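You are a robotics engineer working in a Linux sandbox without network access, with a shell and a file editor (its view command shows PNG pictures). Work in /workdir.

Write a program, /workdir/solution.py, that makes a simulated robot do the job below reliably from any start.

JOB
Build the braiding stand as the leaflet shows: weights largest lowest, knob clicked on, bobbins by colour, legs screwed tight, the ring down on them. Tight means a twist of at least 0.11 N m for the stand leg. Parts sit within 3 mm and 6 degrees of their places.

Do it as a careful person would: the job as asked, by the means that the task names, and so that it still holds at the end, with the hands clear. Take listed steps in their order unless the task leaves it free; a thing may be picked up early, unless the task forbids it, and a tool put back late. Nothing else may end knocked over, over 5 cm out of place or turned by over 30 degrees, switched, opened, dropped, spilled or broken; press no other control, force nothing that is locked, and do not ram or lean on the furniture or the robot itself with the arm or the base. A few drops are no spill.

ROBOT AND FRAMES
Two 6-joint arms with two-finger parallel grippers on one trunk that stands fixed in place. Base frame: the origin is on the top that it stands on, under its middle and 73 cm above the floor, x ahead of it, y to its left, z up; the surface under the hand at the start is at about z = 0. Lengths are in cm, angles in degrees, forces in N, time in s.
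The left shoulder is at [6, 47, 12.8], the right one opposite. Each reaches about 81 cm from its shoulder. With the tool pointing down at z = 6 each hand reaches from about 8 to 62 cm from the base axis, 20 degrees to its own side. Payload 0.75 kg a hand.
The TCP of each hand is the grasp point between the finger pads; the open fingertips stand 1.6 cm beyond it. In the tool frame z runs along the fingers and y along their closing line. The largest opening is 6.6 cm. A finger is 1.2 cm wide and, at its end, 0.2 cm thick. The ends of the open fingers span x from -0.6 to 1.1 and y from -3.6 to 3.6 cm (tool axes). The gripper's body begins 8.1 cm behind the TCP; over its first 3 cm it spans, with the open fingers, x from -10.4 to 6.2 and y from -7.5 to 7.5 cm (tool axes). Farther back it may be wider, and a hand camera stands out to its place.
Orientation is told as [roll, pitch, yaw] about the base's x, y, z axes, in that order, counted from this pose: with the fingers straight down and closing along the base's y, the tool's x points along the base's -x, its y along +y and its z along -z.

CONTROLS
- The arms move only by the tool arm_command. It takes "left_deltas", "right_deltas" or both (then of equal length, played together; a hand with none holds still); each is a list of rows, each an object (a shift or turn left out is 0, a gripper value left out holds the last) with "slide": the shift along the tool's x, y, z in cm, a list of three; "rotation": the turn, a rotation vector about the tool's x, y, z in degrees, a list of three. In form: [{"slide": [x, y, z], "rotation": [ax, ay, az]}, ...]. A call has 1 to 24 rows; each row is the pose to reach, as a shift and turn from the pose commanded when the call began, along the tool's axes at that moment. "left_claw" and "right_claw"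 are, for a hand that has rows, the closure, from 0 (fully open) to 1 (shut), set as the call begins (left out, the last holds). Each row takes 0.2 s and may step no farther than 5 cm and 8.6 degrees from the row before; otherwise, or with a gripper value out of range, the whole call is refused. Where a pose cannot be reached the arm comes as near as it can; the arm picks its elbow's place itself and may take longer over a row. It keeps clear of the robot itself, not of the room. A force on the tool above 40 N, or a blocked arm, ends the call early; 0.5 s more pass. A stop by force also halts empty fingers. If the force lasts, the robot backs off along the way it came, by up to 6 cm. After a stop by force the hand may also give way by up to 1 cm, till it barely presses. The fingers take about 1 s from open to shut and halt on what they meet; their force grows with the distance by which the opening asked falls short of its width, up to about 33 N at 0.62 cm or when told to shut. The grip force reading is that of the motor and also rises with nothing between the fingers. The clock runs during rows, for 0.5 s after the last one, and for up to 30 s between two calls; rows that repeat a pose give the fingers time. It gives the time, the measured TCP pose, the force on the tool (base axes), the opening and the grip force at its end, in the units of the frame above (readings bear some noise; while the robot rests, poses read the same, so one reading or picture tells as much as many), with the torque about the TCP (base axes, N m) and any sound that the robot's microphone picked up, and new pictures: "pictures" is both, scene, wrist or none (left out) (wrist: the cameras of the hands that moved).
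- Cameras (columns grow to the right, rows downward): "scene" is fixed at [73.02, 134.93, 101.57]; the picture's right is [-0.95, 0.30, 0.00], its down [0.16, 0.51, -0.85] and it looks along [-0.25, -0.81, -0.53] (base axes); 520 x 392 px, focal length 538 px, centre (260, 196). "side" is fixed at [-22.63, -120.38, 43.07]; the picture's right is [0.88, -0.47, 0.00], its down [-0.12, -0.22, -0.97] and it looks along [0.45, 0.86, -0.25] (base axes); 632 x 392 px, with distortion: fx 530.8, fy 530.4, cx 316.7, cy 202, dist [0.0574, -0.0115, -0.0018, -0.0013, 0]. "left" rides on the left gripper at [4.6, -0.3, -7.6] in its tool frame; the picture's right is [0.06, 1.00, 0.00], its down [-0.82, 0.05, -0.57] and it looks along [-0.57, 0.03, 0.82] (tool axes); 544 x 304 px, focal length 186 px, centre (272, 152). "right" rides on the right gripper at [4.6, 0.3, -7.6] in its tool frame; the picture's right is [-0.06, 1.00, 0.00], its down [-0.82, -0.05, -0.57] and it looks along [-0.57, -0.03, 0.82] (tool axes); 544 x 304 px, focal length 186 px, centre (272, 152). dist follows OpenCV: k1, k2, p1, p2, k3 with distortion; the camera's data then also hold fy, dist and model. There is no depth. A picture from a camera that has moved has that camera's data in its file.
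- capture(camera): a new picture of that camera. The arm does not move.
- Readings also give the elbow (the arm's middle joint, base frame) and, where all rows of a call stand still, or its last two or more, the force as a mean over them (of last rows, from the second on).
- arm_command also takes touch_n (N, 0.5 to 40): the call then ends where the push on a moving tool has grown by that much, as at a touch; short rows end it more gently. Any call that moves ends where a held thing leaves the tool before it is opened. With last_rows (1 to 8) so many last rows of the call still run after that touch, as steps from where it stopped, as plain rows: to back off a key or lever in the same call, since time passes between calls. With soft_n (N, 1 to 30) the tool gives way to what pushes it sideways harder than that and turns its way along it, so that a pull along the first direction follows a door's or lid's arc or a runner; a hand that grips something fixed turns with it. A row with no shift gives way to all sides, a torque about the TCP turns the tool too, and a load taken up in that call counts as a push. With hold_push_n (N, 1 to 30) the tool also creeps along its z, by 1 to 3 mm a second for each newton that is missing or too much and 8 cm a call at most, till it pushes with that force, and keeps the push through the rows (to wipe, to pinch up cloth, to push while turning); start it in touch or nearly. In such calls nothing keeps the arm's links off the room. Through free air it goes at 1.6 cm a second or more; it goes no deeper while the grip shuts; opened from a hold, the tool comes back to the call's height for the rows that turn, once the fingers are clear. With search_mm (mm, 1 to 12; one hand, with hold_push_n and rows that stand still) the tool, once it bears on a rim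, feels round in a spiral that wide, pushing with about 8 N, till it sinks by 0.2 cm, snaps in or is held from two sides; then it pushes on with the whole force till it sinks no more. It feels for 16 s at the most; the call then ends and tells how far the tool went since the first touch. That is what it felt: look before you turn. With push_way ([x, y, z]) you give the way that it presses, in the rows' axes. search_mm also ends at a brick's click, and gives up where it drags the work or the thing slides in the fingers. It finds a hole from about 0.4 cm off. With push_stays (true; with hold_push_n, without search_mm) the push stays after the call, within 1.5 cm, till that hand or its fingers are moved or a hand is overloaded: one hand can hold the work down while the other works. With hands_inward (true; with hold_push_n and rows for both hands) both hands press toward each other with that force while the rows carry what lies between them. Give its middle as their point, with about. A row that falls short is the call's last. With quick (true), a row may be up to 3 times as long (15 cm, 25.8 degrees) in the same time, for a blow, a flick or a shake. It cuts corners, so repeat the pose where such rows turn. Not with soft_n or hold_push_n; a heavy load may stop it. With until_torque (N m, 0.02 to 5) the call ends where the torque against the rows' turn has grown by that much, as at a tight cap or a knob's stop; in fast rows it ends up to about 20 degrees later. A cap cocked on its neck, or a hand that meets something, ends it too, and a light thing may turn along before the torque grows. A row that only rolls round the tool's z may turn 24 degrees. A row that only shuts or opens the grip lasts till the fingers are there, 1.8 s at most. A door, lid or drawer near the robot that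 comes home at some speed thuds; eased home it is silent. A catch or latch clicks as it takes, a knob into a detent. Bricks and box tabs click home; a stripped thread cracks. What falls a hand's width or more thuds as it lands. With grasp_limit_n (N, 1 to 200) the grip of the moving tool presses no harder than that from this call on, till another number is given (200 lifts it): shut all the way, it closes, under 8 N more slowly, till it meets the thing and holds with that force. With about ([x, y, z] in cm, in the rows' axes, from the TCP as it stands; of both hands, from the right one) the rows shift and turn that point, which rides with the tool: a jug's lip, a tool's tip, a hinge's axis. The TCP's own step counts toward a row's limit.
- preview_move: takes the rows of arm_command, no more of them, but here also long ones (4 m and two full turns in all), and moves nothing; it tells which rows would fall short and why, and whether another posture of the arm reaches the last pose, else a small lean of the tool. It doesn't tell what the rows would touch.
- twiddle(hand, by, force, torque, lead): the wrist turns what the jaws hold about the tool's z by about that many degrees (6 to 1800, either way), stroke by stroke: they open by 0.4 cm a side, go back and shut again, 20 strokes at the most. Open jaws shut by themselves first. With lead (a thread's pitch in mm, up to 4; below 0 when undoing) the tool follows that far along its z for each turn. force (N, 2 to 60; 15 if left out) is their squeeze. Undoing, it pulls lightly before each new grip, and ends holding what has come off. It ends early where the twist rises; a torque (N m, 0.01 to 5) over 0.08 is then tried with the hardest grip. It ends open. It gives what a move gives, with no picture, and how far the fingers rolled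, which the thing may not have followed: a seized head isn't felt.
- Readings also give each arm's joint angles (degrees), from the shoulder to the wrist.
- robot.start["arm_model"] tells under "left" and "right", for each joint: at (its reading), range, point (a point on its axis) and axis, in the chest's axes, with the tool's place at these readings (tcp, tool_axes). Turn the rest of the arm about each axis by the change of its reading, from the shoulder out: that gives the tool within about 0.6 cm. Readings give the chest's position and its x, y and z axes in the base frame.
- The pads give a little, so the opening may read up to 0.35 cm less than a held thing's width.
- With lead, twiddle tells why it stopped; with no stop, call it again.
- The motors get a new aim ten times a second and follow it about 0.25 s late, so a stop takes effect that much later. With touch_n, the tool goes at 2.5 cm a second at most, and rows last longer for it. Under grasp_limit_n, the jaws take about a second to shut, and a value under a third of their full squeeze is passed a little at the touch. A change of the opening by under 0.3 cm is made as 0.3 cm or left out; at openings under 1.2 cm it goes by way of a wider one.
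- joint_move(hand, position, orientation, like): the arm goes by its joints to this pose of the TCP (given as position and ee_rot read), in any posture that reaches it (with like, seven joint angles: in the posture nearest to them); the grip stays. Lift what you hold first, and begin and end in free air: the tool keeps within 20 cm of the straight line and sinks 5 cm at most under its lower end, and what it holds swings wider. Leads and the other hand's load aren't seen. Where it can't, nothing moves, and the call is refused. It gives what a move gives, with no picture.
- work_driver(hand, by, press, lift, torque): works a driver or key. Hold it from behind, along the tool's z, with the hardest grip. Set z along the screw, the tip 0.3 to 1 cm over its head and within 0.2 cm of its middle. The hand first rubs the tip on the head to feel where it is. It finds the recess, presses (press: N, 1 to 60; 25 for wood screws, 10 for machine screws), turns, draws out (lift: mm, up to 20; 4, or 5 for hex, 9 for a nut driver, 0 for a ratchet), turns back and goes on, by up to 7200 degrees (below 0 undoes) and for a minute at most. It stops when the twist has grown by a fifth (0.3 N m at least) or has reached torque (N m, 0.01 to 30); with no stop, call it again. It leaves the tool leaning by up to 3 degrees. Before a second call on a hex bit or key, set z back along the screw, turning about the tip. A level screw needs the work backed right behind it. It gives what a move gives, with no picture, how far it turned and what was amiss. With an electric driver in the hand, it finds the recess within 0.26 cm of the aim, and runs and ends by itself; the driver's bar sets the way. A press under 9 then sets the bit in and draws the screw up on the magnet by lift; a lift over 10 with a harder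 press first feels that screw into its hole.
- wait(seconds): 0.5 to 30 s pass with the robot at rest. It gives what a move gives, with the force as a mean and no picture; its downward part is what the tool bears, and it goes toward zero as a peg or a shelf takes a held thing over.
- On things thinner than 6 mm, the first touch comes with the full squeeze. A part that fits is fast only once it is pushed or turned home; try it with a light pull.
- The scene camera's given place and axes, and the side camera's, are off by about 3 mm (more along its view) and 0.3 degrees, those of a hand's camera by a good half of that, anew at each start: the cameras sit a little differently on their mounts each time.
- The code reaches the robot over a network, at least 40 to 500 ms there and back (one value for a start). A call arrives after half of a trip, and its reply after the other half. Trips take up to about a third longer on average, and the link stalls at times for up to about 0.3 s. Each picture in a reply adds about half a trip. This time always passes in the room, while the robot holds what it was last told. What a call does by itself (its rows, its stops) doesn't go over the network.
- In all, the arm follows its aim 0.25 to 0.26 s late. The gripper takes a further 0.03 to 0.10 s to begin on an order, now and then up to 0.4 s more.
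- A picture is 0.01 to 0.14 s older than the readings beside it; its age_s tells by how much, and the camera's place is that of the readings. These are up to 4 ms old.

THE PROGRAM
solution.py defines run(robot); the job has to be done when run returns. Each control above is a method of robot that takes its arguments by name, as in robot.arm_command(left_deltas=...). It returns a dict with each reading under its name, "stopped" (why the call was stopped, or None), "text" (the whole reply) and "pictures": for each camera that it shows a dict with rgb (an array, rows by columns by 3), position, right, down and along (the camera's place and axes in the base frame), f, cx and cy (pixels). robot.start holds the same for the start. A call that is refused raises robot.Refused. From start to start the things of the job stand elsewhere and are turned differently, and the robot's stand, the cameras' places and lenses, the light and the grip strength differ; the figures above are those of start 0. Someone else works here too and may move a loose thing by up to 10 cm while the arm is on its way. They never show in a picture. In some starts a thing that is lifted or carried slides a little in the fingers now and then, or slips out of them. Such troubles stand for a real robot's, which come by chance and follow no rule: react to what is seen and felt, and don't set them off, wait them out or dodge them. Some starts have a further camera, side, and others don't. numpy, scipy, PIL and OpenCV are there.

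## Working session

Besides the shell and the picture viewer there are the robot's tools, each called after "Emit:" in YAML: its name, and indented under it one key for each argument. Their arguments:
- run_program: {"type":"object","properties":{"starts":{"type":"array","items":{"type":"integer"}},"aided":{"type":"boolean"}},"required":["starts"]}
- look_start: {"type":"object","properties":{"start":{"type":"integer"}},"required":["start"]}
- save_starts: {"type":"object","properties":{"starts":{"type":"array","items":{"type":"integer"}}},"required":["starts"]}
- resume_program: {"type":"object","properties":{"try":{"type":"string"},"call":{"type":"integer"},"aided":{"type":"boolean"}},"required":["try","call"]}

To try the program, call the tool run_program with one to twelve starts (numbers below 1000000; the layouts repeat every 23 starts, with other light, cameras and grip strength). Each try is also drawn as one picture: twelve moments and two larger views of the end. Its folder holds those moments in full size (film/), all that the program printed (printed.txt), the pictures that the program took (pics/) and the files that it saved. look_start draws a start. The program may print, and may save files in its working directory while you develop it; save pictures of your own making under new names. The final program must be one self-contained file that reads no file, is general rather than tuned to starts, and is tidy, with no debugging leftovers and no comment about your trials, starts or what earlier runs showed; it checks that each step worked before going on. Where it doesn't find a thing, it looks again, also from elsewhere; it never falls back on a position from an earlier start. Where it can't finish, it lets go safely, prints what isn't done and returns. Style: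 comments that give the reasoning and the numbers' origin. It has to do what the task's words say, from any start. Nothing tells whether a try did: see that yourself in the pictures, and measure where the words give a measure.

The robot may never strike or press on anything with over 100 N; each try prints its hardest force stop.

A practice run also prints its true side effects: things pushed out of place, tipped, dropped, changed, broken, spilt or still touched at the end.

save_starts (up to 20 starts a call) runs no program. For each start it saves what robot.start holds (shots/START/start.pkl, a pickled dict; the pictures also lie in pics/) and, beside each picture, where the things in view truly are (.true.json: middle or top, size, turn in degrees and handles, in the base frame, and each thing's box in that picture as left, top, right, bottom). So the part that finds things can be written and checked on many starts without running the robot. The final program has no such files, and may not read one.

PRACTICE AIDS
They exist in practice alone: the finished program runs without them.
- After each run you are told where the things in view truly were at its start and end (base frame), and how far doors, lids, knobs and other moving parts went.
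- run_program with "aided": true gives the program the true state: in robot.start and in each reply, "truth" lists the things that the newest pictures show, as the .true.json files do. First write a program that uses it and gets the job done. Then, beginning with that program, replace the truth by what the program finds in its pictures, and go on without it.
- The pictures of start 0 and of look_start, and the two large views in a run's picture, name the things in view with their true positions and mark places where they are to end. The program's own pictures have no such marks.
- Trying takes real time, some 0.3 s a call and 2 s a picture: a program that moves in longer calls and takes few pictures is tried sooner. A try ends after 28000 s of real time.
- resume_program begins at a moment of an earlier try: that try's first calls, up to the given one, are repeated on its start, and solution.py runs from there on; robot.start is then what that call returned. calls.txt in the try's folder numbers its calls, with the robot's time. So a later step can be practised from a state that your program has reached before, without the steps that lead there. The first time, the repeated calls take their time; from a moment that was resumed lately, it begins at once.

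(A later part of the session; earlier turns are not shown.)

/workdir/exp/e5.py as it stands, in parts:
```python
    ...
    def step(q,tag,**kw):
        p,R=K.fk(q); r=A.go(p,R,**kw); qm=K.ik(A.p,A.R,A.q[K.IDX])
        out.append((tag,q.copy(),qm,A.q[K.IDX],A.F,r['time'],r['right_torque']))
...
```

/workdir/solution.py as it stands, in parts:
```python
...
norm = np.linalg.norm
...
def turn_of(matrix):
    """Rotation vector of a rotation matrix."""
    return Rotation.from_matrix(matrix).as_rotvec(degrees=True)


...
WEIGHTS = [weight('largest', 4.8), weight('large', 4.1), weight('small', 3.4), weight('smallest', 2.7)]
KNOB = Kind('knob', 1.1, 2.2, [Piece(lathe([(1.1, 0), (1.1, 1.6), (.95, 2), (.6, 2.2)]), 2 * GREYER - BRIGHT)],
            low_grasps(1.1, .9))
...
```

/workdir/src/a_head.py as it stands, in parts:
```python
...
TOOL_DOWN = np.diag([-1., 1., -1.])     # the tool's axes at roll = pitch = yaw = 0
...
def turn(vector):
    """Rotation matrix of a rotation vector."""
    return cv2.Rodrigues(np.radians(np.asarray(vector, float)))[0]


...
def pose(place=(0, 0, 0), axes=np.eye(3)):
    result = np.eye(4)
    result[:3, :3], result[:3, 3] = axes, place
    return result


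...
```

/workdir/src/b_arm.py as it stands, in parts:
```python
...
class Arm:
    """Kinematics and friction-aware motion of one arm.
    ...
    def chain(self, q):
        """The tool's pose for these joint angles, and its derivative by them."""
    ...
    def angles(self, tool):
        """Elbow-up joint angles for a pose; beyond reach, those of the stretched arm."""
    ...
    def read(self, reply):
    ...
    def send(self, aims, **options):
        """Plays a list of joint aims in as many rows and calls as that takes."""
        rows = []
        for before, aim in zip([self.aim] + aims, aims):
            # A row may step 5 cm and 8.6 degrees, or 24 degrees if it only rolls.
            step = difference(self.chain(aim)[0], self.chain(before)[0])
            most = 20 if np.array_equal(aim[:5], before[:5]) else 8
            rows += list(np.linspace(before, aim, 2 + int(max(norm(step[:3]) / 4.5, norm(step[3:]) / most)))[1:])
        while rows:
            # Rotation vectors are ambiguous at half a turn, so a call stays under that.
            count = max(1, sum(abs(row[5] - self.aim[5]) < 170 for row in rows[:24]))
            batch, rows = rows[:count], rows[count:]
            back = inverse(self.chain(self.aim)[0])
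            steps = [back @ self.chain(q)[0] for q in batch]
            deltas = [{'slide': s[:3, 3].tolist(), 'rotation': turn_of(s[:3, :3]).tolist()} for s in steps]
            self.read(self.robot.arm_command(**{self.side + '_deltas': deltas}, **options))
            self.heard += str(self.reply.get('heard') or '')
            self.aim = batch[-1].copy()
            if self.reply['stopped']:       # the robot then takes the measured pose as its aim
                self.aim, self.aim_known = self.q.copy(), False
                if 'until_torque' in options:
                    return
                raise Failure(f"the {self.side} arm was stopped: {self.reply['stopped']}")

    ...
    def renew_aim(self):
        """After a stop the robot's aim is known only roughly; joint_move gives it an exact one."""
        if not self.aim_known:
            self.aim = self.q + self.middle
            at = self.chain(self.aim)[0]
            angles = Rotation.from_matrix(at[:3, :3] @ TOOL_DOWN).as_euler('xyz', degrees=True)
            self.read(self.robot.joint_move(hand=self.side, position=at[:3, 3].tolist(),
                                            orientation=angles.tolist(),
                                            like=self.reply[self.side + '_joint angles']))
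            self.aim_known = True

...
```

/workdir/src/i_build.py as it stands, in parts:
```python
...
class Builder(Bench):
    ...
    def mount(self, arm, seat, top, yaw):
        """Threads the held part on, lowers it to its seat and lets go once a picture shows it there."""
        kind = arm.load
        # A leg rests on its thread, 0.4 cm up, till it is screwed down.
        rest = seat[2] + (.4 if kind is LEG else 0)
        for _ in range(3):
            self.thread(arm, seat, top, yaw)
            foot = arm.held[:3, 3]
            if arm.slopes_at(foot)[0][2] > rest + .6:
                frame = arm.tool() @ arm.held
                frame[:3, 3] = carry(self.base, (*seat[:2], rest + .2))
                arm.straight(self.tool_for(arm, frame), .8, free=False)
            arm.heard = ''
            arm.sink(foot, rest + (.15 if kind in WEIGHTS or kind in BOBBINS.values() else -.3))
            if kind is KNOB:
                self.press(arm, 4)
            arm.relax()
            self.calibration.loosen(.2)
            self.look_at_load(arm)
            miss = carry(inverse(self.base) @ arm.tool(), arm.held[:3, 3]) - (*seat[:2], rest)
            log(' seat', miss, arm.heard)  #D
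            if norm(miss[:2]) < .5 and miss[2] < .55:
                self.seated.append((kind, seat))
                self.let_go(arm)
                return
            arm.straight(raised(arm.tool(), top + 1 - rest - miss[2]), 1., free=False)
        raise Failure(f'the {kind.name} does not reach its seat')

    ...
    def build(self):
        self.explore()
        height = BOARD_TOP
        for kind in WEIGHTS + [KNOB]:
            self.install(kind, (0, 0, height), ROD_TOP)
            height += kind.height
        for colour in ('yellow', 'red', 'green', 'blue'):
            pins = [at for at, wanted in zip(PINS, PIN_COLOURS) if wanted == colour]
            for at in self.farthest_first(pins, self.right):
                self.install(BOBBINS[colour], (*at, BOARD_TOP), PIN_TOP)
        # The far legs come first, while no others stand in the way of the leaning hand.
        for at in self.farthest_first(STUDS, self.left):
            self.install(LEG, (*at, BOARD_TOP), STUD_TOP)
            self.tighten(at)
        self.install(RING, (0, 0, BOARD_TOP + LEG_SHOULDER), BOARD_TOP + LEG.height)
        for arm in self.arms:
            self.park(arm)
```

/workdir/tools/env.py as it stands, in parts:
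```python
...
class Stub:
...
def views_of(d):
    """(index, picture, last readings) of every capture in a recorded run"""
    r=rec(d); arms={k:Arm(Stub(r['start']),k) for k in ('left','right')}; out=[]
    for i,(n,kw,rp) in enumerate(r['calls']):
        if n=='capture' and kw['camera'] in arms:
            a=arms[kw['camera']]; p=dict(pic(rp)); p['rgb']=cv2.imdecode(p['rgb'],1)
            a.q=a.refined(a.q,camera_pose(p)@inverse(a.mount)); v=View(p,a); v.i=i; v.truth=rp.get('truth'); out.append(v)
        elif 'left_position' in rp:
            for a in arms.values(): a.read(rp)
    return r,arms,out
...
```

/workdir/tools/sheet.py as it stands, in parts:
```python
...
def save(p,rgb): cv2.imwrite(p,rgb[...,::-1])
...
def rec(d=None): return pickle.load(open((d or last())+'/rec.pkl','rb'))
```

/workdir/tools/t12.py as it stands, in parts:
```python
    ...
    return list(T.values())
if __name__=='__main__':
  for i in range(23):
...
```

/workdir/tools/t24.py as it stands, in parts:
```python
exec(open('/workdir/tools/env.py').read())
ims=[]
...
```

```bash
cd /workdir; grep -v "poise\|route" runs/021_start3/log.txt | cut -c1-170 | sed -n '1,200p' | tail -n +14 | head -120
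```

```text
  40   base 0.93 453 [-0.18 -0.17 -0.03  0.19 -0.17 -0.13]
  40 triangle [-0.02 -0.02  0.36 -0.  ]
  64 world [('leg', [20.5, 24.5, 1.4], 0.79), ('leg', [18.5, 19.5, 1.4], 0.78), ('leg', [24.0, 34.5, 1.4], 0.71), ('leg', [22.0, 29.5, 1.4], 0.7), ('ring', [40.3, 25.4, 0
  64 INSTALL largest weight [0.  0.  2.2]
  64  move 0.3 relay 0.3 [ 52.43 -26.26  -0.17]
  64   right lean 0 [ 24.38  38.04  74.03  -1.2   65.99 -66.83] [ 63.07  39.73  66.17  -1.2   72.16 -24.91]
  67   close largest weight 0.91 241 [ 52.34 -26.36   0.23]
  67   close large weight 0.37 86 [ 52.34 -26.73  -0.  ]
  67   close yellow bobbin 0.27 106 [ 52.9  -27.46   0.03]
  72    sink 1.51 F 2
  73    sink 1.20 F 0
  75  grip 4.60 [-0.06  0.    0.08  0.58  0.58 -0.15]
  78   load 0.91 208 [ 0.04  0.01 -0.09 -0.18 -1.81  0.  ] 4.6
  78   base 0.86 274 [ 0.05  0.06 -0.03  0.12 -0.    0.01]
  80   load 0.92 210 [ 0.01 -0.    0.   -0.2  -0.29 -0.  ] 4.6
  80   base 0.85 281 [ 0.05  0.03  0.    0.07  0.   -0.01]
  98    sink 8.17 F 4
  99    sink 8.18 F 5
 100    sink 8.18 F 6
 100  peck (0, 0) False [-0.14  0.08 -0.02]
 102   load 0.93 214 [ 0.01 -0.01 -0.02 -0.29  0.41  0.  ] 4.6
 102   base 0.84 280 [ 0.01  0.01 -0.01  0.09 -0.02  0.  ]
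 115    sink 8.20 F -1
 116    sink 8.19 F 3
 117    sink 7.82 F 1
 118    sink 7.69 F 0
 118  peck (0, 0) True [ 0.03 -0.01 -0.51]
 120    sink 2.28 F 1
 122   load 0.83 189 [ 0.    0.01  0.    0.46 -0.03  0.  ] 4.6
 122   base 0.76 400 [-0.04 -0.   -0.03  0.24 -0.12  0.05]
 122  seat [-0.03 -0.06  0.02] 
 125 INSTALL large weight [0.  0.  3.4]
 125  move 2.7 relay 2.7 [ 40.04 -18.65  -0.02]
 125   right lean 0 [40.22 26.01 95.02 -1.23 57.19 -5.88] [63.08 39.1  64.8  -1.23 74.28 -9.79]
 128   close large weight 0.97 199 [ 40.34 -18.57   0.12]
 128   close yellow bobbin 0.57 198 [ 39.63 -19.14  -0.05]
 128   close largest weight 0.50 119 [ 40.12 -18.68  -0.1 ]
 128   close small weight 0.32 56 [ 40.21 -18.23   0.11]
 128   close knob 0.12 8 [ 38.63 -19.92   0.06]
 134    sink 1.31 F 3
 135    sink 0.98 F 0
 137  grip 3.91 [ 0.02  0.   -0.04  0.83 -0.99 -0.4 ]
 140   load 0.87 170 [ 0.08 -0.02 -0.11 -0.18 -1.93 -0.  ] 3.91
 140   base 0.84 250 [ 0.03  0.01  0.01  0.    0.04 -0.07]
 142   load 0.93 180 [-0.01  0.01  0.02 -0.63  0.18 -0.  ] 3.91
 142   base 0.81 265 [-0.01 -0.    0.01  0.    0.   -0.07]
 146    sink 7.38 F -3
 146  peck (0, 0) True [ 0.03 -0.04 -0.82]
 148    sink 3.43 F 7
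 150   load 0.82 159 [-0.06  0.01 -0.   -0.52 -2.11  0.  ] 3.91
 150   base 0.82 325 [-0.    0.   -0.02  0.1  -0.14 -0.04]
 150  seat [-0.1   0.01  0.03] 
 153 INSTALL small weight [0.  0.  4.6]
 153  move 3.7 relay 3.7 [ 22.88 -47.44   0.08]
 153   right lean 0 [ -1.03 -19.52 154.71  -1.23  43.15 -62.07] [63.08 38.54 63.49 -1.23 76.21  5.19]
 157   close small weight 0.97 173 [ 23.55 -47.24   0.23]
 157   close large weight 0.48 100 [ 23.48 -47.44  -0.09]
 157   close yellow bobbin 0.39 136 [ 23.01 -47.95  -0.06]
 157   close smallest weight 0.32 46 [ 23.98 -47.31   0.02]
 157   close largest weight 0.29 69 [ 23.65 -47.14  -0.01]
 157   close knob 0.08 5 [ 21.87 -48.6    0.01]
 163    sink 1.15 F 1
 165  grip 3.31 [ 0.01  0.    0.02 -0.   -0.   -0.21]
 169   load 0.93 148 [ 0.05 -0.01 -0.12  0.35 -1.28 -0.  ] 3.31
 169   base 0.85 297 [ 0.01  0.01  0.02 -0.02  0.11 -0.1 ]
 171   load 0.88 139 [ 0.01 -0.   -0.01 -0.42  1.54 -0.  ] 3.31
 171   base 0.88 294 [-0.   -0.04  0.06 -0.    0.05 -0.01]
 187    sink 7.60 F -1
 187  peck (0, 0) True [-0.05  0.02 -0.6 ]
 190   load 0.77 121 [-0.03  0.01  0.04 -0.45 -2.29 -0.  ] 3.31
 190   base 0.87 321 [-0.03  0.03 -0.01 -0.02  0.05 -0.02]
 190  seat [-0.1  -0.03  0.06] 
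 193 INSTALL smallest weight [0.  0.  5.8]
 193  move 2.9 relay 2.9 [ 53.52 -44.67   0.07]
 193   right lean 0 [ 3.26 31.33 85.53 -1.22 61.36  2.21] [63.04 38.03 62.08 -1.22 78.11  5.01]
 197   close smallest weight 0.94 136 [ 54.04 -44.73   0.29]
 197   close small weight 0.41 71 [ 54.1 -44.8   0.1]
 197   close large weight 0.30 59 [ 54.47 -44.91  -0.06]
 197   close yellow bobbin 0.22 77 [ 53.1  -44.36  -0.02]
 197   close largest weight 0.15 34 [ 54.46 -44.86   0.07]
 202    sink 1.36 F 1
 203    sink 1.14 F 2
 205  grip 2.51 [ 0.01  0.   -0.06  0.   -0.56 -0.1 ]
 209   load 0.90 108 [ 0.07 -0.02 -0.15 -0.05  0.74 -0.  ] 2.51
 209   base 0.88 289 [ 0.03  0.01  0.01 -0.04  0.08  0.03]
 211   load 0.87 103 [ 0.    0.01 -0.   -0.02 -0.04  0.  ] 2.51
 211   base 0.87 286 [ 0.03  0.   -0.03 -0.05  0.05  0.03]
 217    sink 7.98 F 2
 218    sink 7.54 F -0
 218  peck (0, 0) True [-0.09  0.03 -0.66]
 220    sink 6.07 F 2
 221    sink 5.92 F 5
 223   load 0.88 106 [-0.03  0.02  0.03 -0.26 -1.92  0.  ] 2.51
 223   base 0.85 316 [-0.01 -0.   -0.02 -0.01  0.01  0.  ]
 223  seat [-0.01 -0.09  0.12] 
 226 INSTALL knob [0. 0. 7.]
 226  move 1.3 relay 1.3 [ 33.9  -30.15   0.  ]
 226   right lean 0 [ 31.59   7.83 123.73  -1.21  46.66   0.53] [63.07 37.47 60.54 -1.21 80.16  5.01]
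 229   close knob 0.93 52 [ 34.4  -30.15   0.12]
 233    sink 1.21 F 2
 235  grip 2.09 [ 0.04  0.    0.1   0.31 -0.43  0.37]
 238   load 0.81 34 [ 0.01 -0.02 -0.01  0.08  0.04 -0.  ] 2.09
 238   base 0.88 268 [-0.    0.02  0.01 -0.05 -0.01  0.03]
 240   load 0.90 37 [ 0.01 -0.   -0.01 -0.06  0.07 -0.  ] 2.09
 240   base 0.87 276 [ 0.08  0.03 -0.01 -0.06  0.1  -0.02]
 243    sink 8.07 F 0
 244    sink 8.01 F 3
 245    sink 7.90 F 4
 246    sink 7.55 F 3
 246  peck (0, 0) True [ 0.03 -0.03 -0.65]
 247    sink 7.08 F 2
 248    sink 7.08 F 6
 249    sink 7.07 F 6
 250    press 9.132112649350542 [-1.6 -2.2 10.3] 
 251    press 9.122978488239568 [ 2.6  5.1 16.2] 
 252 ** stopped: None heard: snap
 252    press 9.021650537558052 [-0.5  0.6 16.2] snap
 254   load 0.82 37 [ 0.5   0.07 -0.57 -0.53  2.17  0.  ] 2.09
 254   base 0.86 282 [-0.04 -0.   -0.01 -0.01 -0.03  0.01]
 254  seat [ 0.28 -0.31  0.57] snap
```

```bash
cd /workdir && grep -n "INSTALL leg" runs/021_start21/log.txt; sed -n '/INSTALL leg/,$p' runs/021_start21/log.txt | cut -c1-170 | head -120; grep -c poise runs/021_start21/log.txt; grep "peck" runs/021_start21/log.txt
```

```text
684: 663 INSTALL leg [ 4.  -4.   2.2]
 663 INSTALL leg [ 4.  -4.   2.2]
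 663  move 1.7 relay 1.7 [15.  22.   1.4]
 663   left lean 8 [-71.69 -17.76 130.71   4.23  61.25 -15.48] [-66.23  41.5   47.     2.05  85.31  -0.75]
 663   route 0.5 2
 665   route 0.0 1
 667   close leg 0.91 124 [14.78 22.16  1.38]
 669    poise 0.19 0.31
 670    poise 0.07 0.34
 671    sink 10.75 F -0
 673  grip 2.06 [-0.32  0.   -0.11  0.11 -1.58 -0.3 ]
 674   route 1.8 9
 676   load 0.85 161 [ 0.07  0.03 -0.03 -0.43 -0.35 -0.  ] 2.06
 676   base 0.93 100 [-0.06 -0.05  0.   -0.01  0.08 -0.17]
 678   load 0.84 157 [ 0.    0.01 -0.01 -0.03 -0.08 -0.  ] 2.06
 678   base 0.93 108 [-0.03 -0.02 -0.01 -0.03 -0.01 -0.06]
 678    poise 0.17 0.86
 679    poise 0.18 0.24
 680    poise 0.15 0.85
 681    poise 0.07 0.32
 682    poise 0.12 0.92
 683    poise 0.06 1.06
 684    poise 0.08 0.67
 685    poise 0.14 0.41
 686    poise 0.32 0.02
 687    poise 0.46 0.76
 688    poise 0.20 0.76
 689    poise 0.52 0.52
 690    poise 0.41 0.45
 691    poise 0.30 0.09
 692    poise 0.49 0.83
 693    poise 0.54 0.35
 694    poise 0.36 1.14
 695    poise 0.38 0.94
 696    poise 0.41 0.30
 697    poise 0.41 0.59
 700    sink 3.65 F 10
 701    sink 3.62 F 5
 701  peck (0, 0) False [-0.29  0.02  0.02]
 703   load 0.84 159 [ 0.08 -0.03 -0.01  0.19  0.47 -0.  ] 2.06
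 703   base 0.94 101 [-0.02 -0.02 -0.   -0.02  0.05 -0.08]
 703    poise 0.36 0.45
 704    poise 0.26 0.04
 705    poise 0.34 0.73
 706    poise 0.48 0.43
 707    poise 0.30 0.15
 708    poise 0.23 0.54
 709    poise 0.08 0.41
 710    poise 0.08 0.43
 711    poise 0.15 0.61
 712    poise 0.09 0.88
 713    poise 0.09 0.04
 714    poise 0.09 0.69
 715    poise 0.12 0.50
 716    poise 0.12 0.50
 717    poise 0.04 0.28
 718    poise 0.12 0.56
 719    poise 0.15 0.58
 720    poise 0.04 0.16
 721    poise 0.25 0.70
 722    poise 0.24 0.82
 725    sink 2.96 F -3
 725  peck (0, 0) True [-0.19 -0.02 -0.64]
 726    sink 2.78 F -1
 727    sink 2.78 F 3
 728    sink 2.77 F 9
 730   load 0.83 155 [-0.2   0.04  0.17 -0.27 -1.19 -0.  ] 2.06
 730   base 0.93 101 [ 0.05 -0.04 -0.04 -0.02  0.23 -0.26]
 730  seat [-0.05 -0.1   0.13] 
 733 TIGHTEN right [  60.85   25.98   74.45    2.04   79.53 -151.17]
 733   route 0.2 2
 735   route 0.0 1
 740   base 0.83 91 [-0.02  0.08  0.09 -0.05 -0.05  0.08]
 740    poise 0.07 0.24
 741    poise 0.11 0.23
 742    poise 0.05 0.15
 744 Traceback (most recent call last):
  File "solution.py", line 1669, in run
    BUILDER = Builder(REC); BUILDER.build(); log('DONE')
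                            ~~~~~~~~~~~~~^^
  File "solution.py", line 1614, in build
    self.tighten(at)
    ~~~~~~~~~~~~^^^^
  File "solution.py", line 1577, in tighten
    arm.send([arm.aim + 300 * roll], until_torque=.09)
    ~~~~~~~~^^^^^^^^^^^^^^^^^^^^^^^^^^^^^^^^^^^^^^^^^^
  File "solution.py", line 220, in send
    self.read(self.robot.arm_command(**{self.side + '_deltas': deltas}, **options))
              ~~~~~~~~~~~~~~~~~~~~~~^^^^^^^^^^^^^^^^^^^^^^^^^^^^^^^^^^^^^^^^^^^^^^
  File "solution.py", line 1634, in call
    r = f(**kw); slim = dict(r)
           ~~~~~~~~~~~~^^
Refused: row 1 steps farther than a row can; nothing moved

 744 real 704 cpu 79
206
  83  peck (0, 0) True [-0.01  0.07 -0.7 ]
 112  peck (0, 0) True [ 0.    0.05 -0.63]
 145  peck (0, 0) True [ 0.03  0.05 -0.48]
 178  peck (0, 0) True [-0.04  0.08 -0.7 ]
 207  peck (0, 0) True [ 0.01  0.07 -0.49]
 241  peck (0, 0) True [-0.04  0.03 -0.51]
 389  peck (0, 0) False [ 0.02 -0.02  0.16]
 397  peck (0, 0) False [-0.03 -0.02  0.15]
 405  peck (0.16, 0) True [ 0.1   0.11 -0.6 ]
 450  peck (0, 0) False [ 0.21  0.21 -0.02]
 473  peck (0, 0) False [0.01 0.1  0.04]
 491  peck (0.16, 0) True [ 0.26 -0.   -0.77]
 520  peck (0, 0) True [-0.09 -0.01 -0.59]
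 551  peck (0, 0) False [ 0.06 -0.04 -0.07]
 565  peck (0, 0) True [ 0.18  0.05 -0.57]
 592  peck (0, 0) True [-0.15  0.07 -0.57]
 628  peck (0, 0) True [ 0.05  0.02 -0.72]
 655  peck (0, 0) True [-0.08  0.02 -0.53]
 701  peck (0, 0) False [-0.29  0.02  0.02]
 725  peck (0, 0) True [-0.19 -0.02 -0.64]
```

```bash
cd /workdir && cat > tools/t25.py <<'E'
exec(open('/workdir/tools/env.py').read())
def replay(d):
    """per arm_command: index, side, rows, last aim (joints), readings after, options"""
    r=rec(d); arms={k:Arm(Stub(r['start']),k) for k in ('left','right')}; out=[]
    for i,(n,kw,rp) in enumerate(r['calls']):
        if n=='arm_command':
            side='left' if 'left_deltas' in kw else 'right'; a=arms[side]; T0=a.chain(a.aim)[0]
            aims=[a.angles(T0@pose(x['slide'],turn(x['rotation']))) for x in kw[side+'_deltas']]; q0=a.q.copy(); a0=a.aim.copy(); a.aim=aims[-1]; a.read(rp)
            out.append(dict(i=i,side=side,aims=np.array(aims),a0=a0,q0=q0,q=a.q.copy(),kw=kw,rp=rp,arm=a))
            if rp['stopped']: a.aim=a.q.copy()
        elif n=='joint_move':
            a=arms[kw['hand']]; a.aim=a.angles(pose(kw['position'],Rotation.from_euler('xyz',kw['orientation'],degrees=True).as_matrix()@TOOL_DOWN)); a.read(rp)
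    return r,out
if __name__=='__main__':
    r,out=replay(sys.argv[1])
    for o in out:
        if int(sys.argv[2])<=o['i']<=int(sys.argv[3]): print(o['i'],'%2d'%len(o['aims']),'da',(o['aims'][-1]-o['a0'])[:5].round(2),'dq',(o['q']-o['q0'])[:5].round(2),'a-q',(o['aims'][-1]-o['q'])[:5].round(2),'%.1f'%o['rp']['time'])
E
python3 tools/t25.py runs/021_start21 674 725
```

```text
674 23 da [  5.88  66.09 -89.17  -1.71  24.48] dq [  6.09  66.31 -91.17  -1.96  26.04] a-q [ 0.2  -0.38  1.26 -0.4  -1.02] 1112.3
676  1 da [-0.34 -2.76  3.56 -0.17 -3.05] dq [-0.1  -0.81  2.63 -0.23 -2.77] a-q [-0.04 -2.33  2.19 -0.34 -1.3 ] 1113.4
678  7 da [ 0.    2.02  0.   -0.   -0.  ] dq [-0.07 -0.09  1.28 -0.1  -0.62] a-q [ 0.03 -0.22  0.91 -0.24 -0.68] 1115.7
679  7 da [ 0.   -2.23 -0.    0.    0.  ] dq [-0.01 -0.68  0.13  0.05 -0.17] a-q [ 0.03 -1.77  0.78 -0.3  -0.51] 1117.7
680  9 da [ 0.04  0.57  0.53  0.37 -0.4 ] dq [-0.01 -0.1   1.19  0.25 -1.03] a-q [ 0.08 -1.1   0.12 -0.18  0.12] 1120.1
681  4 da [ 0.   -1.13  0.    0.   -0.  ] dq [-0.01 -0.51 -0.2   0.05  0.51] a-q [ 0.09 -1.72  0.32 -0.23 -0.39] 1121.5
682  6 da [ 0.   1.7 -0.  -0.   0. ] dq [-0.01 -0.03 -0.2   0.    0.02] a-q [ 0.1   0.01  0.52 -0.23 -0.42] 1123.3
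683  3 da [ 0.    0.47  0.   -0.   -0.  ] dq [ 0.01  0.19  0.39 -0.1  -0.3 ] a-q [ 0.08  0.3   0.12 -0.13 -0.12] 1124.5
684  9 da [-0.01 -1.39  1.19  0.04 -0.36] dq [ 0.01 -0.07  0.61  0.05 -0.29] a-q [ 0.06 -1.02  0.7  -0.13 -0.2 ] 1126.9
685  9 da [ 0.01 -0.07  0.61  0.01 -0.35] dq [-0.01 -0.19  1.09 -0.   -0.44] a-q [ 0.08 -0.9   0.22 -0.12 -0.11] 1129.4
686  5 da [ 0.   -1.54 -0.    0.    0.  ] dq [ 0.   -0.6  -0.31  0.11  0.49] a-q [ 0.08 -1.84  0.52 -0.23 -0.61] 1131.0
687  1 da [ 0.25  2.09 -0.41 -0.37 -0.22] dq [-0.01 -0.04  0.1  -0.1  -0.57] a-q [ 0.34  0.29  0.02 -0.5  -0.26] 1131.8
688  9 da [-0.27 -1.38  1.29  0.42 -0.23] dq [ 0.02 -0.06  0.53 -0.01  0.21] a-q [ 0.05 -1.03  0.78 -0.06 -0.7 ] 1134.2
689  1 da [ 0.27  1.38 -1.29 -0.38  0.66] dq [ 0.09  0.01  0.12 -0.1  -0.29] a-q [ 0.23  0.34 -0.64 -0.34  0.25] 1135.1
690  9 da [-0.16 -1.44  1.95  0.21 -1.25] dq [ 0.01 -0.08  0.85  0.01 -0.83] a-q [ 0.06 -1.01  0.46 -0.14 -0.17] 1137.5
691  5 da [ 0.   -1.35 -0.    0.    0.  ] dq [-0.01 -0.82  0.1   0.1   0.28] a-q [ 0.07 -1.54  0.36 -0.24 -0.45] 1139.1
692  9 da [ 0.    0.64  0.95 -0.02 -0.67] dq [-0.   -0.25  1.37 -0.11 -0.91] a-q [ 0.07 -0.66 -0.06 -0.15 -0.2 ] 1141.5
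693  5 da [ 0.   -1.26 -0.    0.    0.  ] dq [-0.01 -0.59 -0.37  0.05 -0.06] a-q [ 0.08 -1.32  0.31 -0.21 -0.14] 1143.2
694  6 da [ 0.    1.89  0.   -0.    0.  ] dq [ 0.02  0.15  0.1  -0.05 -0.03] a-q [ 0.06  0.42  0.21 -0.16 -0.11] 1145.0
695  2 da [ 0.    0.35  0.   -0.    0.  ] dq [ 0.    0.73 -0.14  0.1   0.14] a-q [ 0.06  0.04  0.36 -0.26 -0.25] 1146.0
696  6 da [ 0.   -1.82  0.    0.   -0.  ] dq [-0.01  0.03 -0.6   0.04  0.44] a-q [ 0.06 -1.81  0.95 -0.3  -0.69] 1147.8
697  9 da [ 0.01  1.09  0.36 -0.03 -0.27] dq [ 0.01 -0.08  0.63 -0.15 -0.56] a-q [ 0.06 -0.64  0.68 -0.18 -0.4 ] 1150.2
698  4 da [-0.    1.11  0.   -0.   -0.  ] dq [ 0.    0.11  0.33 -0.05 -0.2 ] a-q [ 0.06  0.36  0.35 -0.13 -0.2 ] 1151.6
699  2 da [ 0.    0.31 -0.   -0.    0.  ] dq [-0.01  0.12 -0.2   0.05  0.12] a-q [ 0.07  0.55  0.56 -0.18 -0.32] 1152.6
700  2 da [ 0.    0.31  0.   -0.    0.  ] dq [ 0.01  0.1  -0.13  0.   -0.04] a-q [ 0.06  0.76  0.68 -0.18 -0.27] 1153.6
701  9 da [ 0.   -2.92  0.    0.   -0.  ] dq [-0.05 -0.35 -0.11 -0.06  0.2 ] a-q [ 0.11 -1.81  0.79 -0.12 -0.48] 1156.0
703  9 da [-0.05  1.12  0.44  0.12 -0.55] dq [ 0.01 -0.15  1.03  0.22 -1.09] a-q [ 0.05 -0.54  0.19 -0.22  0.05] 1158.9
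704  5 da [-0.  -1.5  0.   0.   0. ] dq [-0.02 -0.81  0.21  0.    0.01] a-q [ 0.07 -1.23 -0.01 -0.22  0.04] 1160.5
705  9 da [ 0.01  0.63  1.32 -0.04 -0.84] dq [ 0.04  0.02  0.51 -0.1  -0.11] a-q [ 0.03 -0.62  0.8  -0.15 -0.68] 1163.0
706  1 da [-0.15  2.59 -3.57  0.2   2.36] dq [-0.02  1.87 -2.92  0.14  1.81] a-q [-0.1   0.1   0.16 -0.09 -0.13] 1163.8
707  6 da [-0.   -1.93  0.    0.    0.  ] dq [-0.11 -0.07 -0.59  0.06  0.32] a-q [ 0.01 -1.76  0.75 -0.15 -0.45] 1165.7
708  9 da [ 0.06  1.14 -0.04 -0.02 -0.38] dq [ 0.01 -0.02  0.29 -0.09 -0.52] a-q [ 0.06 -0.6   0.41 -0.08 -0.31] 1168.1
709  9 da [ 0.01 -0.02  0.29  0.03 -0.19] dq [ 0.02 -0.02  0.02  0.1  -0.28] a-q [ 0.05 -0.6   0.69 -0.14 -0.22] 1170.5
710  9 da [ 0.02 -0.02  0.02 -0.05  0.04] dq [-0.    0.07 -0.49 -0.1   0.78] a-q [ 0.07 -0.7   1.2  -0.1  -0.96] 1173.0
711  9 da [-0.    0.07 -0.49  0.02  0.13] dq [-0.04 -0.04 -0.41  0.   -0.11] a-q [ 0.11 -0.58  1.12 -0.08 -0.73] 1175.4
712  4 da [ 0.    0.99  0.   -0.    0.  ] dq [ 0.03  0.36  0.9   0.1  -0.37] a-q [ 0.08  0.06  0.22 -0.18 -0.36] 1176.8
713  7 da [ 0.   -2.04 -0.    0.    0.  ] dq [ 0.   -0.64 -0.    0.11 -0.24] a-q [ 0.07 -1.34  0.22 -0.28 -0.12] 1178.9
714  9 da [-0.    0.71  0.49  0.02 -0.42] dq [-0.   -0.05  0.47 -0.09 -0.51] a-q [ 0.08 -0.58  0.24 -0.17 -0.04] 1181.3
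715  9 da [-0.   -0.05  0.47 -0.03 -0.06] dq [ 0.    0.02 -0.09 -0.11  0.52] a-q [ 0.07 -0.66  0.8  -0.09 -0.61] 1183.8
716  9 da [ 0.    0.02 -0.09  0.02 -0.05] dq [-0.04 -0.04  0.52  0.03 -0.61] a-q [ 0.11 -0.59  0.19 -0.1  -0.05] 1186.2
717  4 da [ 0.   -1.12 -0.    0.    0.  ] dq [ 0.02 -0.13 -0.3   0.21  0.39] a-q [ 0.09 -1.58  0.49 -0.31 -0.44] 1187.7
718  9 da [-0.02  0.95  0.22  0.05 -0.01] dq [-0.02 -0.3   0.51 -0.05 -0.25] a-q [ 0.09 -0.33  0.19 -0.22 -0.19] 1190.1
719  9 da [-0.02 -0.3   0.51  0.01 -0.34] dq [ 0.02 -0.04  0.88 -0.09 -1.02] a-q [ 0.05 -0.6  -0.17 -0.12  0.48] 1192.5
720  5 da [ 0.   -1.23 -0.    0.    0.  ] dq [-0.04  0.01 -1.07 -0.01  1.34] a-q [ 0.09 -1.83  0.89 -0.11 -0.86] 1194.2
721  9 da [-0.02  1.2  -0.19  0.05  0.42] dq [ 0.01 -0.1  -0.05  0.09  0.04] a-q [ 0.06 -0.54  0.75 -0.16 -0.48] 1196.6
722  9 da [ 0.01 -0.1  -0.05 -0.03 -0.15] dq [ 0.01 -0.01  0.31 -0.09 -0.29] a-q [ 0.06 -0.63  0.39 -0.1  -0.34] 1199.0
723  5 da [ 0.    1.52  0.   -0.   -0.  ] dq [ 0.01  1.01 -0.39  0.09  0.13] a-q [ 0.05 -0.12  0.78 -0.18 -0.47] 1200.6
724  3 da [ 0.    0.54  0.   -0.   -0.  ] dq [ 0.    0.33  0.36 -0.09 -0.37] a-q [ 0.05  0.09  0.42 -0.09 -0.1 ] 1201.8
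725  2 da [-0.    0.33  0.    0.    0.  ] dq [-0.05  0.17  0.03  0.1  -0.06] a-q [ 0.1   0.25  0.39 -0.19 -0.04] 1202.8
```

```bash
cd /workdir && python3 - <<'E'
s=open('src/b_arm.py').read()
s=s.replace('''            most = 20 if np.array_equal(aim[:5], before[:5]) else 8
            rows += list(np.linspace(before, aim, 2 + int(max(norm(step[:3]) / 4.5, norm(step[3:]) / most)))[1:])
''','''            turning = abs(aim[5] - before[5]) / 20 if np.array_equal(aim[:5], before[:5]) else norm(step[3:]) / 8
            rows += list(np.linspace(before, aim, 2 + int(max(norm(step[:3]) / 4.5, turning)))[1:])
''')
s=s.replace("{'slide': s[:3, 3].tolist(), 'rotation': turn_of(s[:3, :3]).tolist()} for s in steps]","{'slide': s[:3, 3].round(4).tolist(), 'rotation': turn_of(s[:3, :3]).round(4).tolist()}\n                      for s in steps]")
open('src/b_arm.py','w').write(s)
s=open('src/i_build.py').read()
s=s.replace('''            if norm(miss[:2]) < .5 and miss[2] < .55:''','''            if 'snap' in arm.heard or norm(miss[:2]) < .5 and miss[2] < .55:''')
s=s.replace("for kind in WEIGHTS + [KNOB]:\n            self.install","for kind in WEIGHTS + [KNOB]:\n            if 'w' in SKIP: break  #D\n            self.install")
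s=s.replace("            pins = [at for at, wanted","            if 'b' in SKIP: break  #D\n            pins = [at for at, wanted")
s=s.replace("        # The far legs come first","        if 'l' in SKIP: return  #D\n        # The far legs come first")
open('src/i_build.py','w').write(s)
E
cat > tools/mk.sh <<'E'
#!/bin/bash
# usage: mk.sh [skip letters w b l] [extra files]
cd /workdir; S="$1"; shift; (cat src/[a-y]_*.py exp/dev.py "$@"; echo; echo "SKIP = '$S'") > solution.py; python3 -c "import ast;ast.parse(open('solution.py').read())"
E
tools/mk.sh wb
```

```text
(no output)
```

Emit:
run_program:
  starts: [21,5]

```text
start 21: the program ran to its end; ended at 1070 s after 584 calls; force stops 0; side effects: bs ring is still touched; picture: runs/022_start21/film.png
truly, at the start (base frame, cm): braiding stand base middle [24.4, -1.3, 4.1], turned 7.0 degrees; largest counterweight middle [28.1, -45.6, 0.6], turned 88.0 degrees; large counterweight middle [39.4, -46.4, 0.6], turned 158.0 degrees; small counterweight middle [54.0, -39.8, 0.6], turned -139.0 degrees; smallest counterweight middle [46.5, -12.5, 0.6], turned -87.0 degrees; braiding bobbin middle [35.6, -18.6, 1.8], turned -173.0 degrees; braiding bobbin middle [24.8, -37.6, 1.8], turned 20.0 degrees; braiding bobbin middle [14.5, -19.1, 1.8], turned 32.0 degrees; braiding bobbin middle [45.4, -21.2, 1.8], turned -89.0 degrees; braiding bobbin middle [36.2, -31.5, 1.8], turned -109.0 degrees; braiding bobbin middle [29.1, -26.9, 1.8], turned 106.0 degrees; braiding bobbin middle [7.4, -29.7, 1.8], turned 23.0 degrees; braiding bobbin middle [28.4, -20.4, 1.8], turned -94.0 degrees; top ring middle [37.6, 29.5, 0.8], turned -55.0 degrees; weight knob middle [48.2, -34.4, 1.1], turned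 -102.0 degrees; stand leg middle [7.7, 30.7, 8.7], turned -51.0 degrees
truly, at the end (base frame, cm): braiding stand base middle [24.4, -1.7, 4.1], turned 8.0 degrees; largest counterweight middle [28.1, -45.6, 0.6], turned 88.0 degrees; large counterweight middle [39.4, -46.4, 0.6], turned 158.0 degrees; small counterweight middle [54.0, -39.8, 0.6], turned -139.0 degrees; smallest counterweight middle [46.5, -12.5, 0.6], turned -87.0 degrees; braiding bobbin middle [35.6, -18.6, 1.8], turned -173.0 degrees; braiding bobbin middle [24.8, -37.6, 1.8], turned 20.0 degrees; braiding bobbin middle [14.5, -19.1, 1.8], turned 32.0 degrees; braiding bobbin middle [45.4, -21.2, 1.8], turned -89.0 degrees; braiding bobbin middle [36.2, -31.5, 1.8], turned -109.0 degrees; braiding bobbin middle [29.1, -26.9, 1.8], turned 106.0 degrees; braiding bobbin middle [7.4, -29.7, 1.8], turned 23.0 degrees; braiding bobbin middle [28.4, -20.4, 1.8], turned -94.0 degrees; top ring middle [24.2, -1.4, 24.2], turned -86.0 degrees; weight knob middle [48.2, -34.4, 1.1], turned -102.0 degrees; stand leg middle [19.9, 1.7, 9.5], turned -30.0 degrees
not done: cannot put back

start 5: the program ran to its end; ended at 795 s after 425 calls; force stops 0; side effects: bs ring is still touched; picture: runs/022_start5/film.png
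truly, at the start (base frame, cm): braiding stand base middle [20.4, 8.6, 4.1], turned -3.0 degrees; largest counterweight middle [8.8, -16.9, 0.6], turned -161.0 degrees; large counterweight middle [40.7, 6.6, 0.6], turned -98.0 degrees; small counterweight middle [11.1, -30.9, 0.6], turned -91.0 degrees; smallest counterweight middle [62.9, -17.0, 0.6], turned 141.0 degrees; braiding bobbin middle [39.4, -7.4, 1.8], turned -91.0 degrees; braiding bobbin middle [34.2, -25.9, 1.8], turned 74.0 degrees; braiding bobbin middle [26.1, -11.6, 1.8], turned -111.0 degrees; braiding bobbin middle [46.7, -17.1, 1.8], turned -78.0 degrees; braiding bobbin middle [41.5, -25.0, 1.8], turned 179.0 degrees; braiding bobbin middle [19.3, -9.9, 1.8], turned -149.0 degrees; braiding bobbin middle [32.0, -15.3, 1.8], turned 160.0 degrees; braiding bobbin middle [33.1, -7.6, 1.8], turned -98.0 degrees; top ring middle [36.0, 32.9, 0.8], turned -82.0 degrees; weight knob middle [41.9, -16.8, 1.1], turned -86.0 degrees; stand leg middle [21.2, 41.8, 8.7], turned -94.0 degrees
truly, at the end (base frame, cm): braiding stand base middle [20.4, 8.2, 4.1], turned -2.0 degrees; largest counterweight middle [8.8, -16.9, 0.6], turned -161.0 degrees; large counterweight middle [40.7, 6.6, 0.6], turned -98.0 degrees; small counterweight middle [11.1, -30.9, 0.6], turned -91.0 degrees; smallest counterweight middle [62.9, -17.0, 0.6], turned 141.0 degrees; braiding bobbin middle [39.4, -7.4, 1.8], turned -91.0 degrees; braiding bobbin middle [34.2, -25.9, 1.8], turned 74.0 degrees; braiding bobbin middle [26.1, -11.6, 1.8], turned -111.0 degrees; braiding bobbin middle [46.7, -17.1, 1.8], turned -78.0 degrees; braiding bobbin middle [41.5, -25.0, 1.8], turned 179.0 degrees; braiding bobbin middle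 [19.3, -9.9, 1.8], turned -149.0 degrees; braiding bobbin middle [32.0, -15.3, 1.8], turned 160.0 degrees; braiding bobbin middle [33.1, -7.6, 1.8], turned -98.0 degrees; top ring middle [20.5, 8.0, 23.8], turned -89.0 degrees; weight knob middle [41.9, -16.8, 1.1], turned -86.0 degrees; stand leg middle [16.5, 12.4, 9.5], turned -149.0 degrees
not done: cannot put back
```

```bash
cd /workdir; sed -n '/INSTALL leg/,$p' runs/022_start5/log.txt | grep -v "poise\|route\| base " | cut -c1-150 | awk '/INSTALL leg/{n++} n==1||n==4' | head -150
```

```text
  66 INSTALL leg [ 4.  -4.   2.2]
  66  move 0.0 relay 0.0 [20.5 25.5  1.4]
  66   left lean 0 [-57.73 -15.1  126.04   3.46  68.7   34.51] [-68.35  22.66  76.78   3.46  80.42  -4.2 ]
  69   close leg 0.87 103 [20.31 25.49  1.43]
  73    sink 11.46 F 2
  75  grip 2.06 [-0.2   0.    0.01 -0.43 -1.55 -0.44]
  78   load 0.94 160 [ 0.16  0.03 -0.02 -0.1   0.38 -0.  ] 2.06
  80   load 0.91 157 [-0.01 -0.   -0.01  0.02 -0.09 -0.  ] 2.06
  88    sink 2.69 F -2
  88  peck (0, 0) True [-0.36  0.1  -0.91]
  89    sink 2.69 F 12
  90    sink 2.70 F 7
  92   load 0.86 144 [-0.33 -0.07  0.04  0.39 -1.71 -0.  ] 2.06
  92  seat [-0.    0.03  0.05] 
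  95 TIGHTEN left [ -68.42   23.5    78.68    3.46   77.66 -149.48]
 106   stroke None [-68.32  23.88  78.71   3.5   77.76 150.5 ] 0.01 [ 0.06  0.07 11.17]
 116   stroke None [-68.42  24.11  78.39   3.7   78.13 149.98] 0.01 [ 0.03 -0.02 11.14]
 127   stroke None [-68.43  23.81  78.48   3.72  78.12 149.87] 0.03 [ 0.03 -0.03 11.34]
 138 ** stopped: stopped in row 9 (left hand): the torque grew by the amount asked; the commanded pose is now the measured one heard: None
 138   stroke stopped in row 9 (left hand): the torque grew by the amount asked; the commanded pose is now the measured one [-68.41  23.68  78.08   3.
 139    twist 22.3 1.6 0.21 
 319 INSTALL leg [-4.   4.   2.2]
 319  move 0.0 relay 0.0 [21.  41.5  1.4]
 319   left lean 0 [-21.92 -36.51 141.91   3.33  74.23  -4.65] [-74.43   3.85 103.63   3.33  72.31   3.77]
 323   close leg 0.93 115 [21.23 41.79  1.51]
 327    sink 11.54 F -2
 329  grip 2.07 [-0.39  0.    0.03  0.5  -2.18 -0.06]
 332   load 0.92 154 [ 0.09 -0.19 -0.02  0.4   0.36  0.  ] 2.07
 334   load 0.91 154 [-0.01 -0.    0.01  0.01  0.01  0.  ] 2.07
 342    sink 3.12 F 0
 343    sink 2.76 F 1
 343  peck (0, 0) True [-0.35  0.   -0.84]
 344    sink 2.66 F 5
 345    sink 2.66 F 13
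 346    sink 2.59 F 14
 348   load 0.92 143 [-0.26 -0.05 -0.09  0.27 -1.68  0.  ] 2.07
 348  seat [-0.02  0.02  0.05] 
 351 TIGHTEN left [ -74.52    4.87  105.74    3.34   69.17 -149.53]
 362   stroke None [-74.68   5.52 105.19   3.75  69.88 149.59] 0.01 [ 0.03 -0.01 11.36]
 375   stroke None [-74.46   6.49 104.06   3.31  71.61 150.28] 0.05 [ 0.05  0.01 11.3 ]
 391   stroke None [-73.75   7.12 102.72   2.13  73.51 151.57] 0.01 [ 0.1   0.02 11.57]
 405 ** stopped: stopped in row 9 (left hand): the torque grew by the amount asked; the commanded pose is now the measured one heard: None
 405   stroke stopped in row 9 (left hand): the torque grew by the amount asked; the commanded pose is now the measured one [-73.58   7.78 102.05   1.
 406    twist 17.8 2.9 0.24 
 409 INSTALL ring [ 0.   0.  15.2]
 409  move 0.0 relay 0.0 [35.99 33.09 -0.1 ]
 409   left lean 0 [-35.43   5.62 126.59   3.37  47.57  17.71] [-78.    13.84  82.45   3.37  83.54 -14.99]
 413   close ring 0.83 326 [36.11 32.94  0.1 ]
 416    sink 1.35 F 1
 417    sink 0.97 F 3
 419  grip 5.64 [-0.02  0.   -0.08 -0.46 -0.62 -0.28]
 422   load 0.46 166 [ 0.51 -0.09 -0.04 -0.66  0.49 -1.38] 5.58
 422   load 0.48 172 [ 0.51 -0.09 -0.04 -0.72  0.64 -0.15] 5.58
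 424   load 0.45 161 [ 0.02 -0.05 -0.05  0.11  0.4  -0.1 ] 5.58
 424   load 0.46 164 [ 0.03 -0.04 -0.05 -0.02  0.4   0.13] 5.58
 425 NOT DONE cannot put back
 425 real 327 cpu 22
```

```bash
cd /workdir && tail -8 runs/022_start5/log.txt | cut -c1-150; tail -8 runs/022_start21/log.txt| cut -c1-150; grep -h "twist\|peck\|stroke None" runs/022_start*/log.txt | cut -c1-130; python3 - <<'E'
exec(open('/workdir/tools/env.py').read())
ims=[]
for d in ('runs/022_start5','runs/022_start21'):
    fs=sorted(glob.glob(d+'/s*.jpg'))
    for f in fs[-3:-1]: ims.append(cv2.imread(f)[...,::-1])
save('view/a.png',cv2.resize(tile(ims,2),None,fx=.8,fy=.8,interpolation=cv2.INTER_AREA))
E
```

```text
 422   load 0.48 172 [ 0.51 -0.09 -0.04 -0.72  0.64 -0.15] 5.58
 422   base 0.85 22 [ 0.01 -0.01 -0.01  0.   -0.02  0.03]
 424   load 0.45 161 [ 0.02 -0.05 -0.05  0.11  0.4  -0.1 ] 5.58
 424   load 0.46 164 [ 0.03 -0.04 -0.05 -0.02  0.4   0.13] 5.58
 424   base 0.80 16 [-0.   -0.01 -0.01  0.   -0.02  0.03]
 424 FAILURE the base is not where it was
 425 NOT DONE cannot put back
 425 real 327 cpu 22
 581   load 0.42 148 [ 0.59  0.04 -0.06  0.35 -0.5  -0.1 ] 5.54
 581   base 0.87 41 [-0.03 -0.05 -0.03  0.    0.02 -0.04]
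 583   load 0.23 86 [ 0.36  0.04  0.33 -2.09 -2.03  0.95] 5.54
 583   load 0.35 126 [ 0.55 -0.03  0.02  0.45 -1.26  0.18] 5.54
 583   base 0.86 51 [-0.02 -0.06 -0.04  0.01  0.02 -0.03]
 583 FAILURE the base is not where it was
 584 NOT DONE cannot put back
 584 real 466 cpu 26
  84  peck (0, 0) False [ 0.1   0.11 -0.02]
  94  peck (0, 0) True [-0.27  0.04 -0.9 ]
 115   stroke None [ 60.49  26.37  74.2    2.56  80.22 147.86] 0.05 [ 0.   -0.03 11.25]
 126   stroke None [ 60.4   26.51  74.14   2.67  80.45 147.91] 0.04 [ 0.04 -0.11 11.17]
 139   stroke None [ 60.23  26.09  74.47   3.02  80.11 147.48] 0.06 [ 0.05 -0.12 11.35]
 152    twist 45.6 2.8 0.25 
 187  peck (0, 0) True [-0.09  0.06 -0.77]
 212   stroke None [ 69.17  16.91  88.91   2.17  73.9  148.13] 0.07 [-0.06 -0.04 11.29]
 222   stroke None [ 69.13  16.97  88.93   2.12  74.04 148.22] 0.02 [ 0.   -0.01 11.22]
 233   stroke None [ 69.13  16.5   88.91   2.13  74.1  148.22] 0.03 [-0.    0.02 11.57]
 245    twist 45.3 2.7 0.22 
 288  peck (0, 0) False [-0.2   0.01  0.12]
 308  peck (0, 0) False [ 0.36 -0.02  0.34]
 315  peck (0.16, 0) False [0.28 0.04 0.12]
 322  peck (-0.16, 0) True [-0.19 -0.01 -0.63]
 343   stroke None [-63.99  30.39  68.4    2.61  83.42 145.89] 0.02 [ 0.01  0.   11.53]
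 353   stroke None [-64.21  30.46  68.21   3.09  83.72 145.6 ] 0.01 [ 0.05 -0.01 11.56]
 363   stroke None [-64.3   30.47  68.18   3.3   83.81 145.49] 0.01 [ 0.01 -0.01 11.56]
 374    twist 47.8 2.9 0.23 
 404  peck (0, 0) False [ 0.2   0.21 -0.03]
 430  peck (0, 0) False [ 0.17  0.2  -0.1 ]
 444  peck (0.16, 0) False [ 0.43  0.11 -0.04]
 469  peck (-0.16, 0) False [-0.38  0.19 -0.01]
 494  peck (0, 0.16) False [-0.04  0.43 -0.08]
 503  peck (0, -0.16) True [-0.13 -0.02 -0.64]
 526   stroke None [ 73.37  31.66  65.16   2.23  83.32 148.25] 0.02 [-0.01  0.08 11.33]
 539   stroke None [ 73.43  32.36  63.98   2.05  84.7  148.31] 0.03 [ 0.03  0.03 11.34]
 549   stroke None [ 73.35  32.51  63.6    2.16  85.2  148.22] 0.04 [ 0.04  0.02 11.4 ]
 562    twist 20.1 2.2 0.20 
  88  peck (0, 0) True [-0.36  0.1  -0.91]
 106   stroke None [-68.32  23.88  78.71   3.5   77.76 150.5 ] 0.01 [ 0.06  0.07 11.17]
 116   stroke None [-68.42  24.11  78.39   3.7   78.13 149.98] 0.01 [ 0.03 -0.02 11.14]
 127   stroke None [-68.43  23.81  78.48   3.72  78.12 149.87] 0.03 [ 0.03 -0.03 11.34]
 139    twist 22.3 1.6 0.21 
 170  peck (0, 0) True [ 0.06  0.05 -0.86]
 194   stroke None [ 75.97  35.47  58.48   4.86  89.1  149.44] 0.01 [ 0.11 -0.08 11.32]
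 208   stroke None [ 75.74  35.3   58.42   5.57  89.12 149.2 ] 0.01 [ 0.08 -0.03 11.52]
 218   stroke None [ 75.63  35.52  58.61   5.76  89.13 148.99] 0.03 [ 0.08 -0.1  11.22]
 230    twist 61.8 2.3 0.17 
 231    twist 68.1 1.9 0.15 
 232    twist 73.8 2.3 0.24 
 258  peck (0, 0) True [-0.17  0.06 -0.78]
 278   stroke None [-63.33  11.19  97.51   3.24  71.83 150.21] 0.01 [ 0.06  0.02 11.36]
 289   stroke None [-63.32  11.29  97.31   3.29  72.   150.21] 0.02 [ 0.07 -0.   11.37]
 301   stroke None [-63.26  11.37  97.19   3.12  72.25 150.02] 0.06 [ 0.05  0.01 11.37]
 313    twist 48.1 2.6 0.13 
 314    twist 54.4 2.3 0.15 
 315    twist 60.4 2.3 0.11 
 316    twist 65.9 2.8 0.20 
 343  peck (0, 0) True [-0.35  0.   -0.84]
 362   stroke None [-74.68   5.52 105.19   3.75  69.88 149.59] 0.01 [ 0.03 -0.01 11.36]
 375   stroke None [-74.46   6.49 104.06   3.31  71.61 150.28] 0.05 [ 0.05  0.01 11.3 ]
 391   stroke None [-73.75   7.12 102.72   2.13  73.51 151.57] 0.01 [ 0.1   0.02 11.57]
 406    twist 17.8 2.9 0.24 
```

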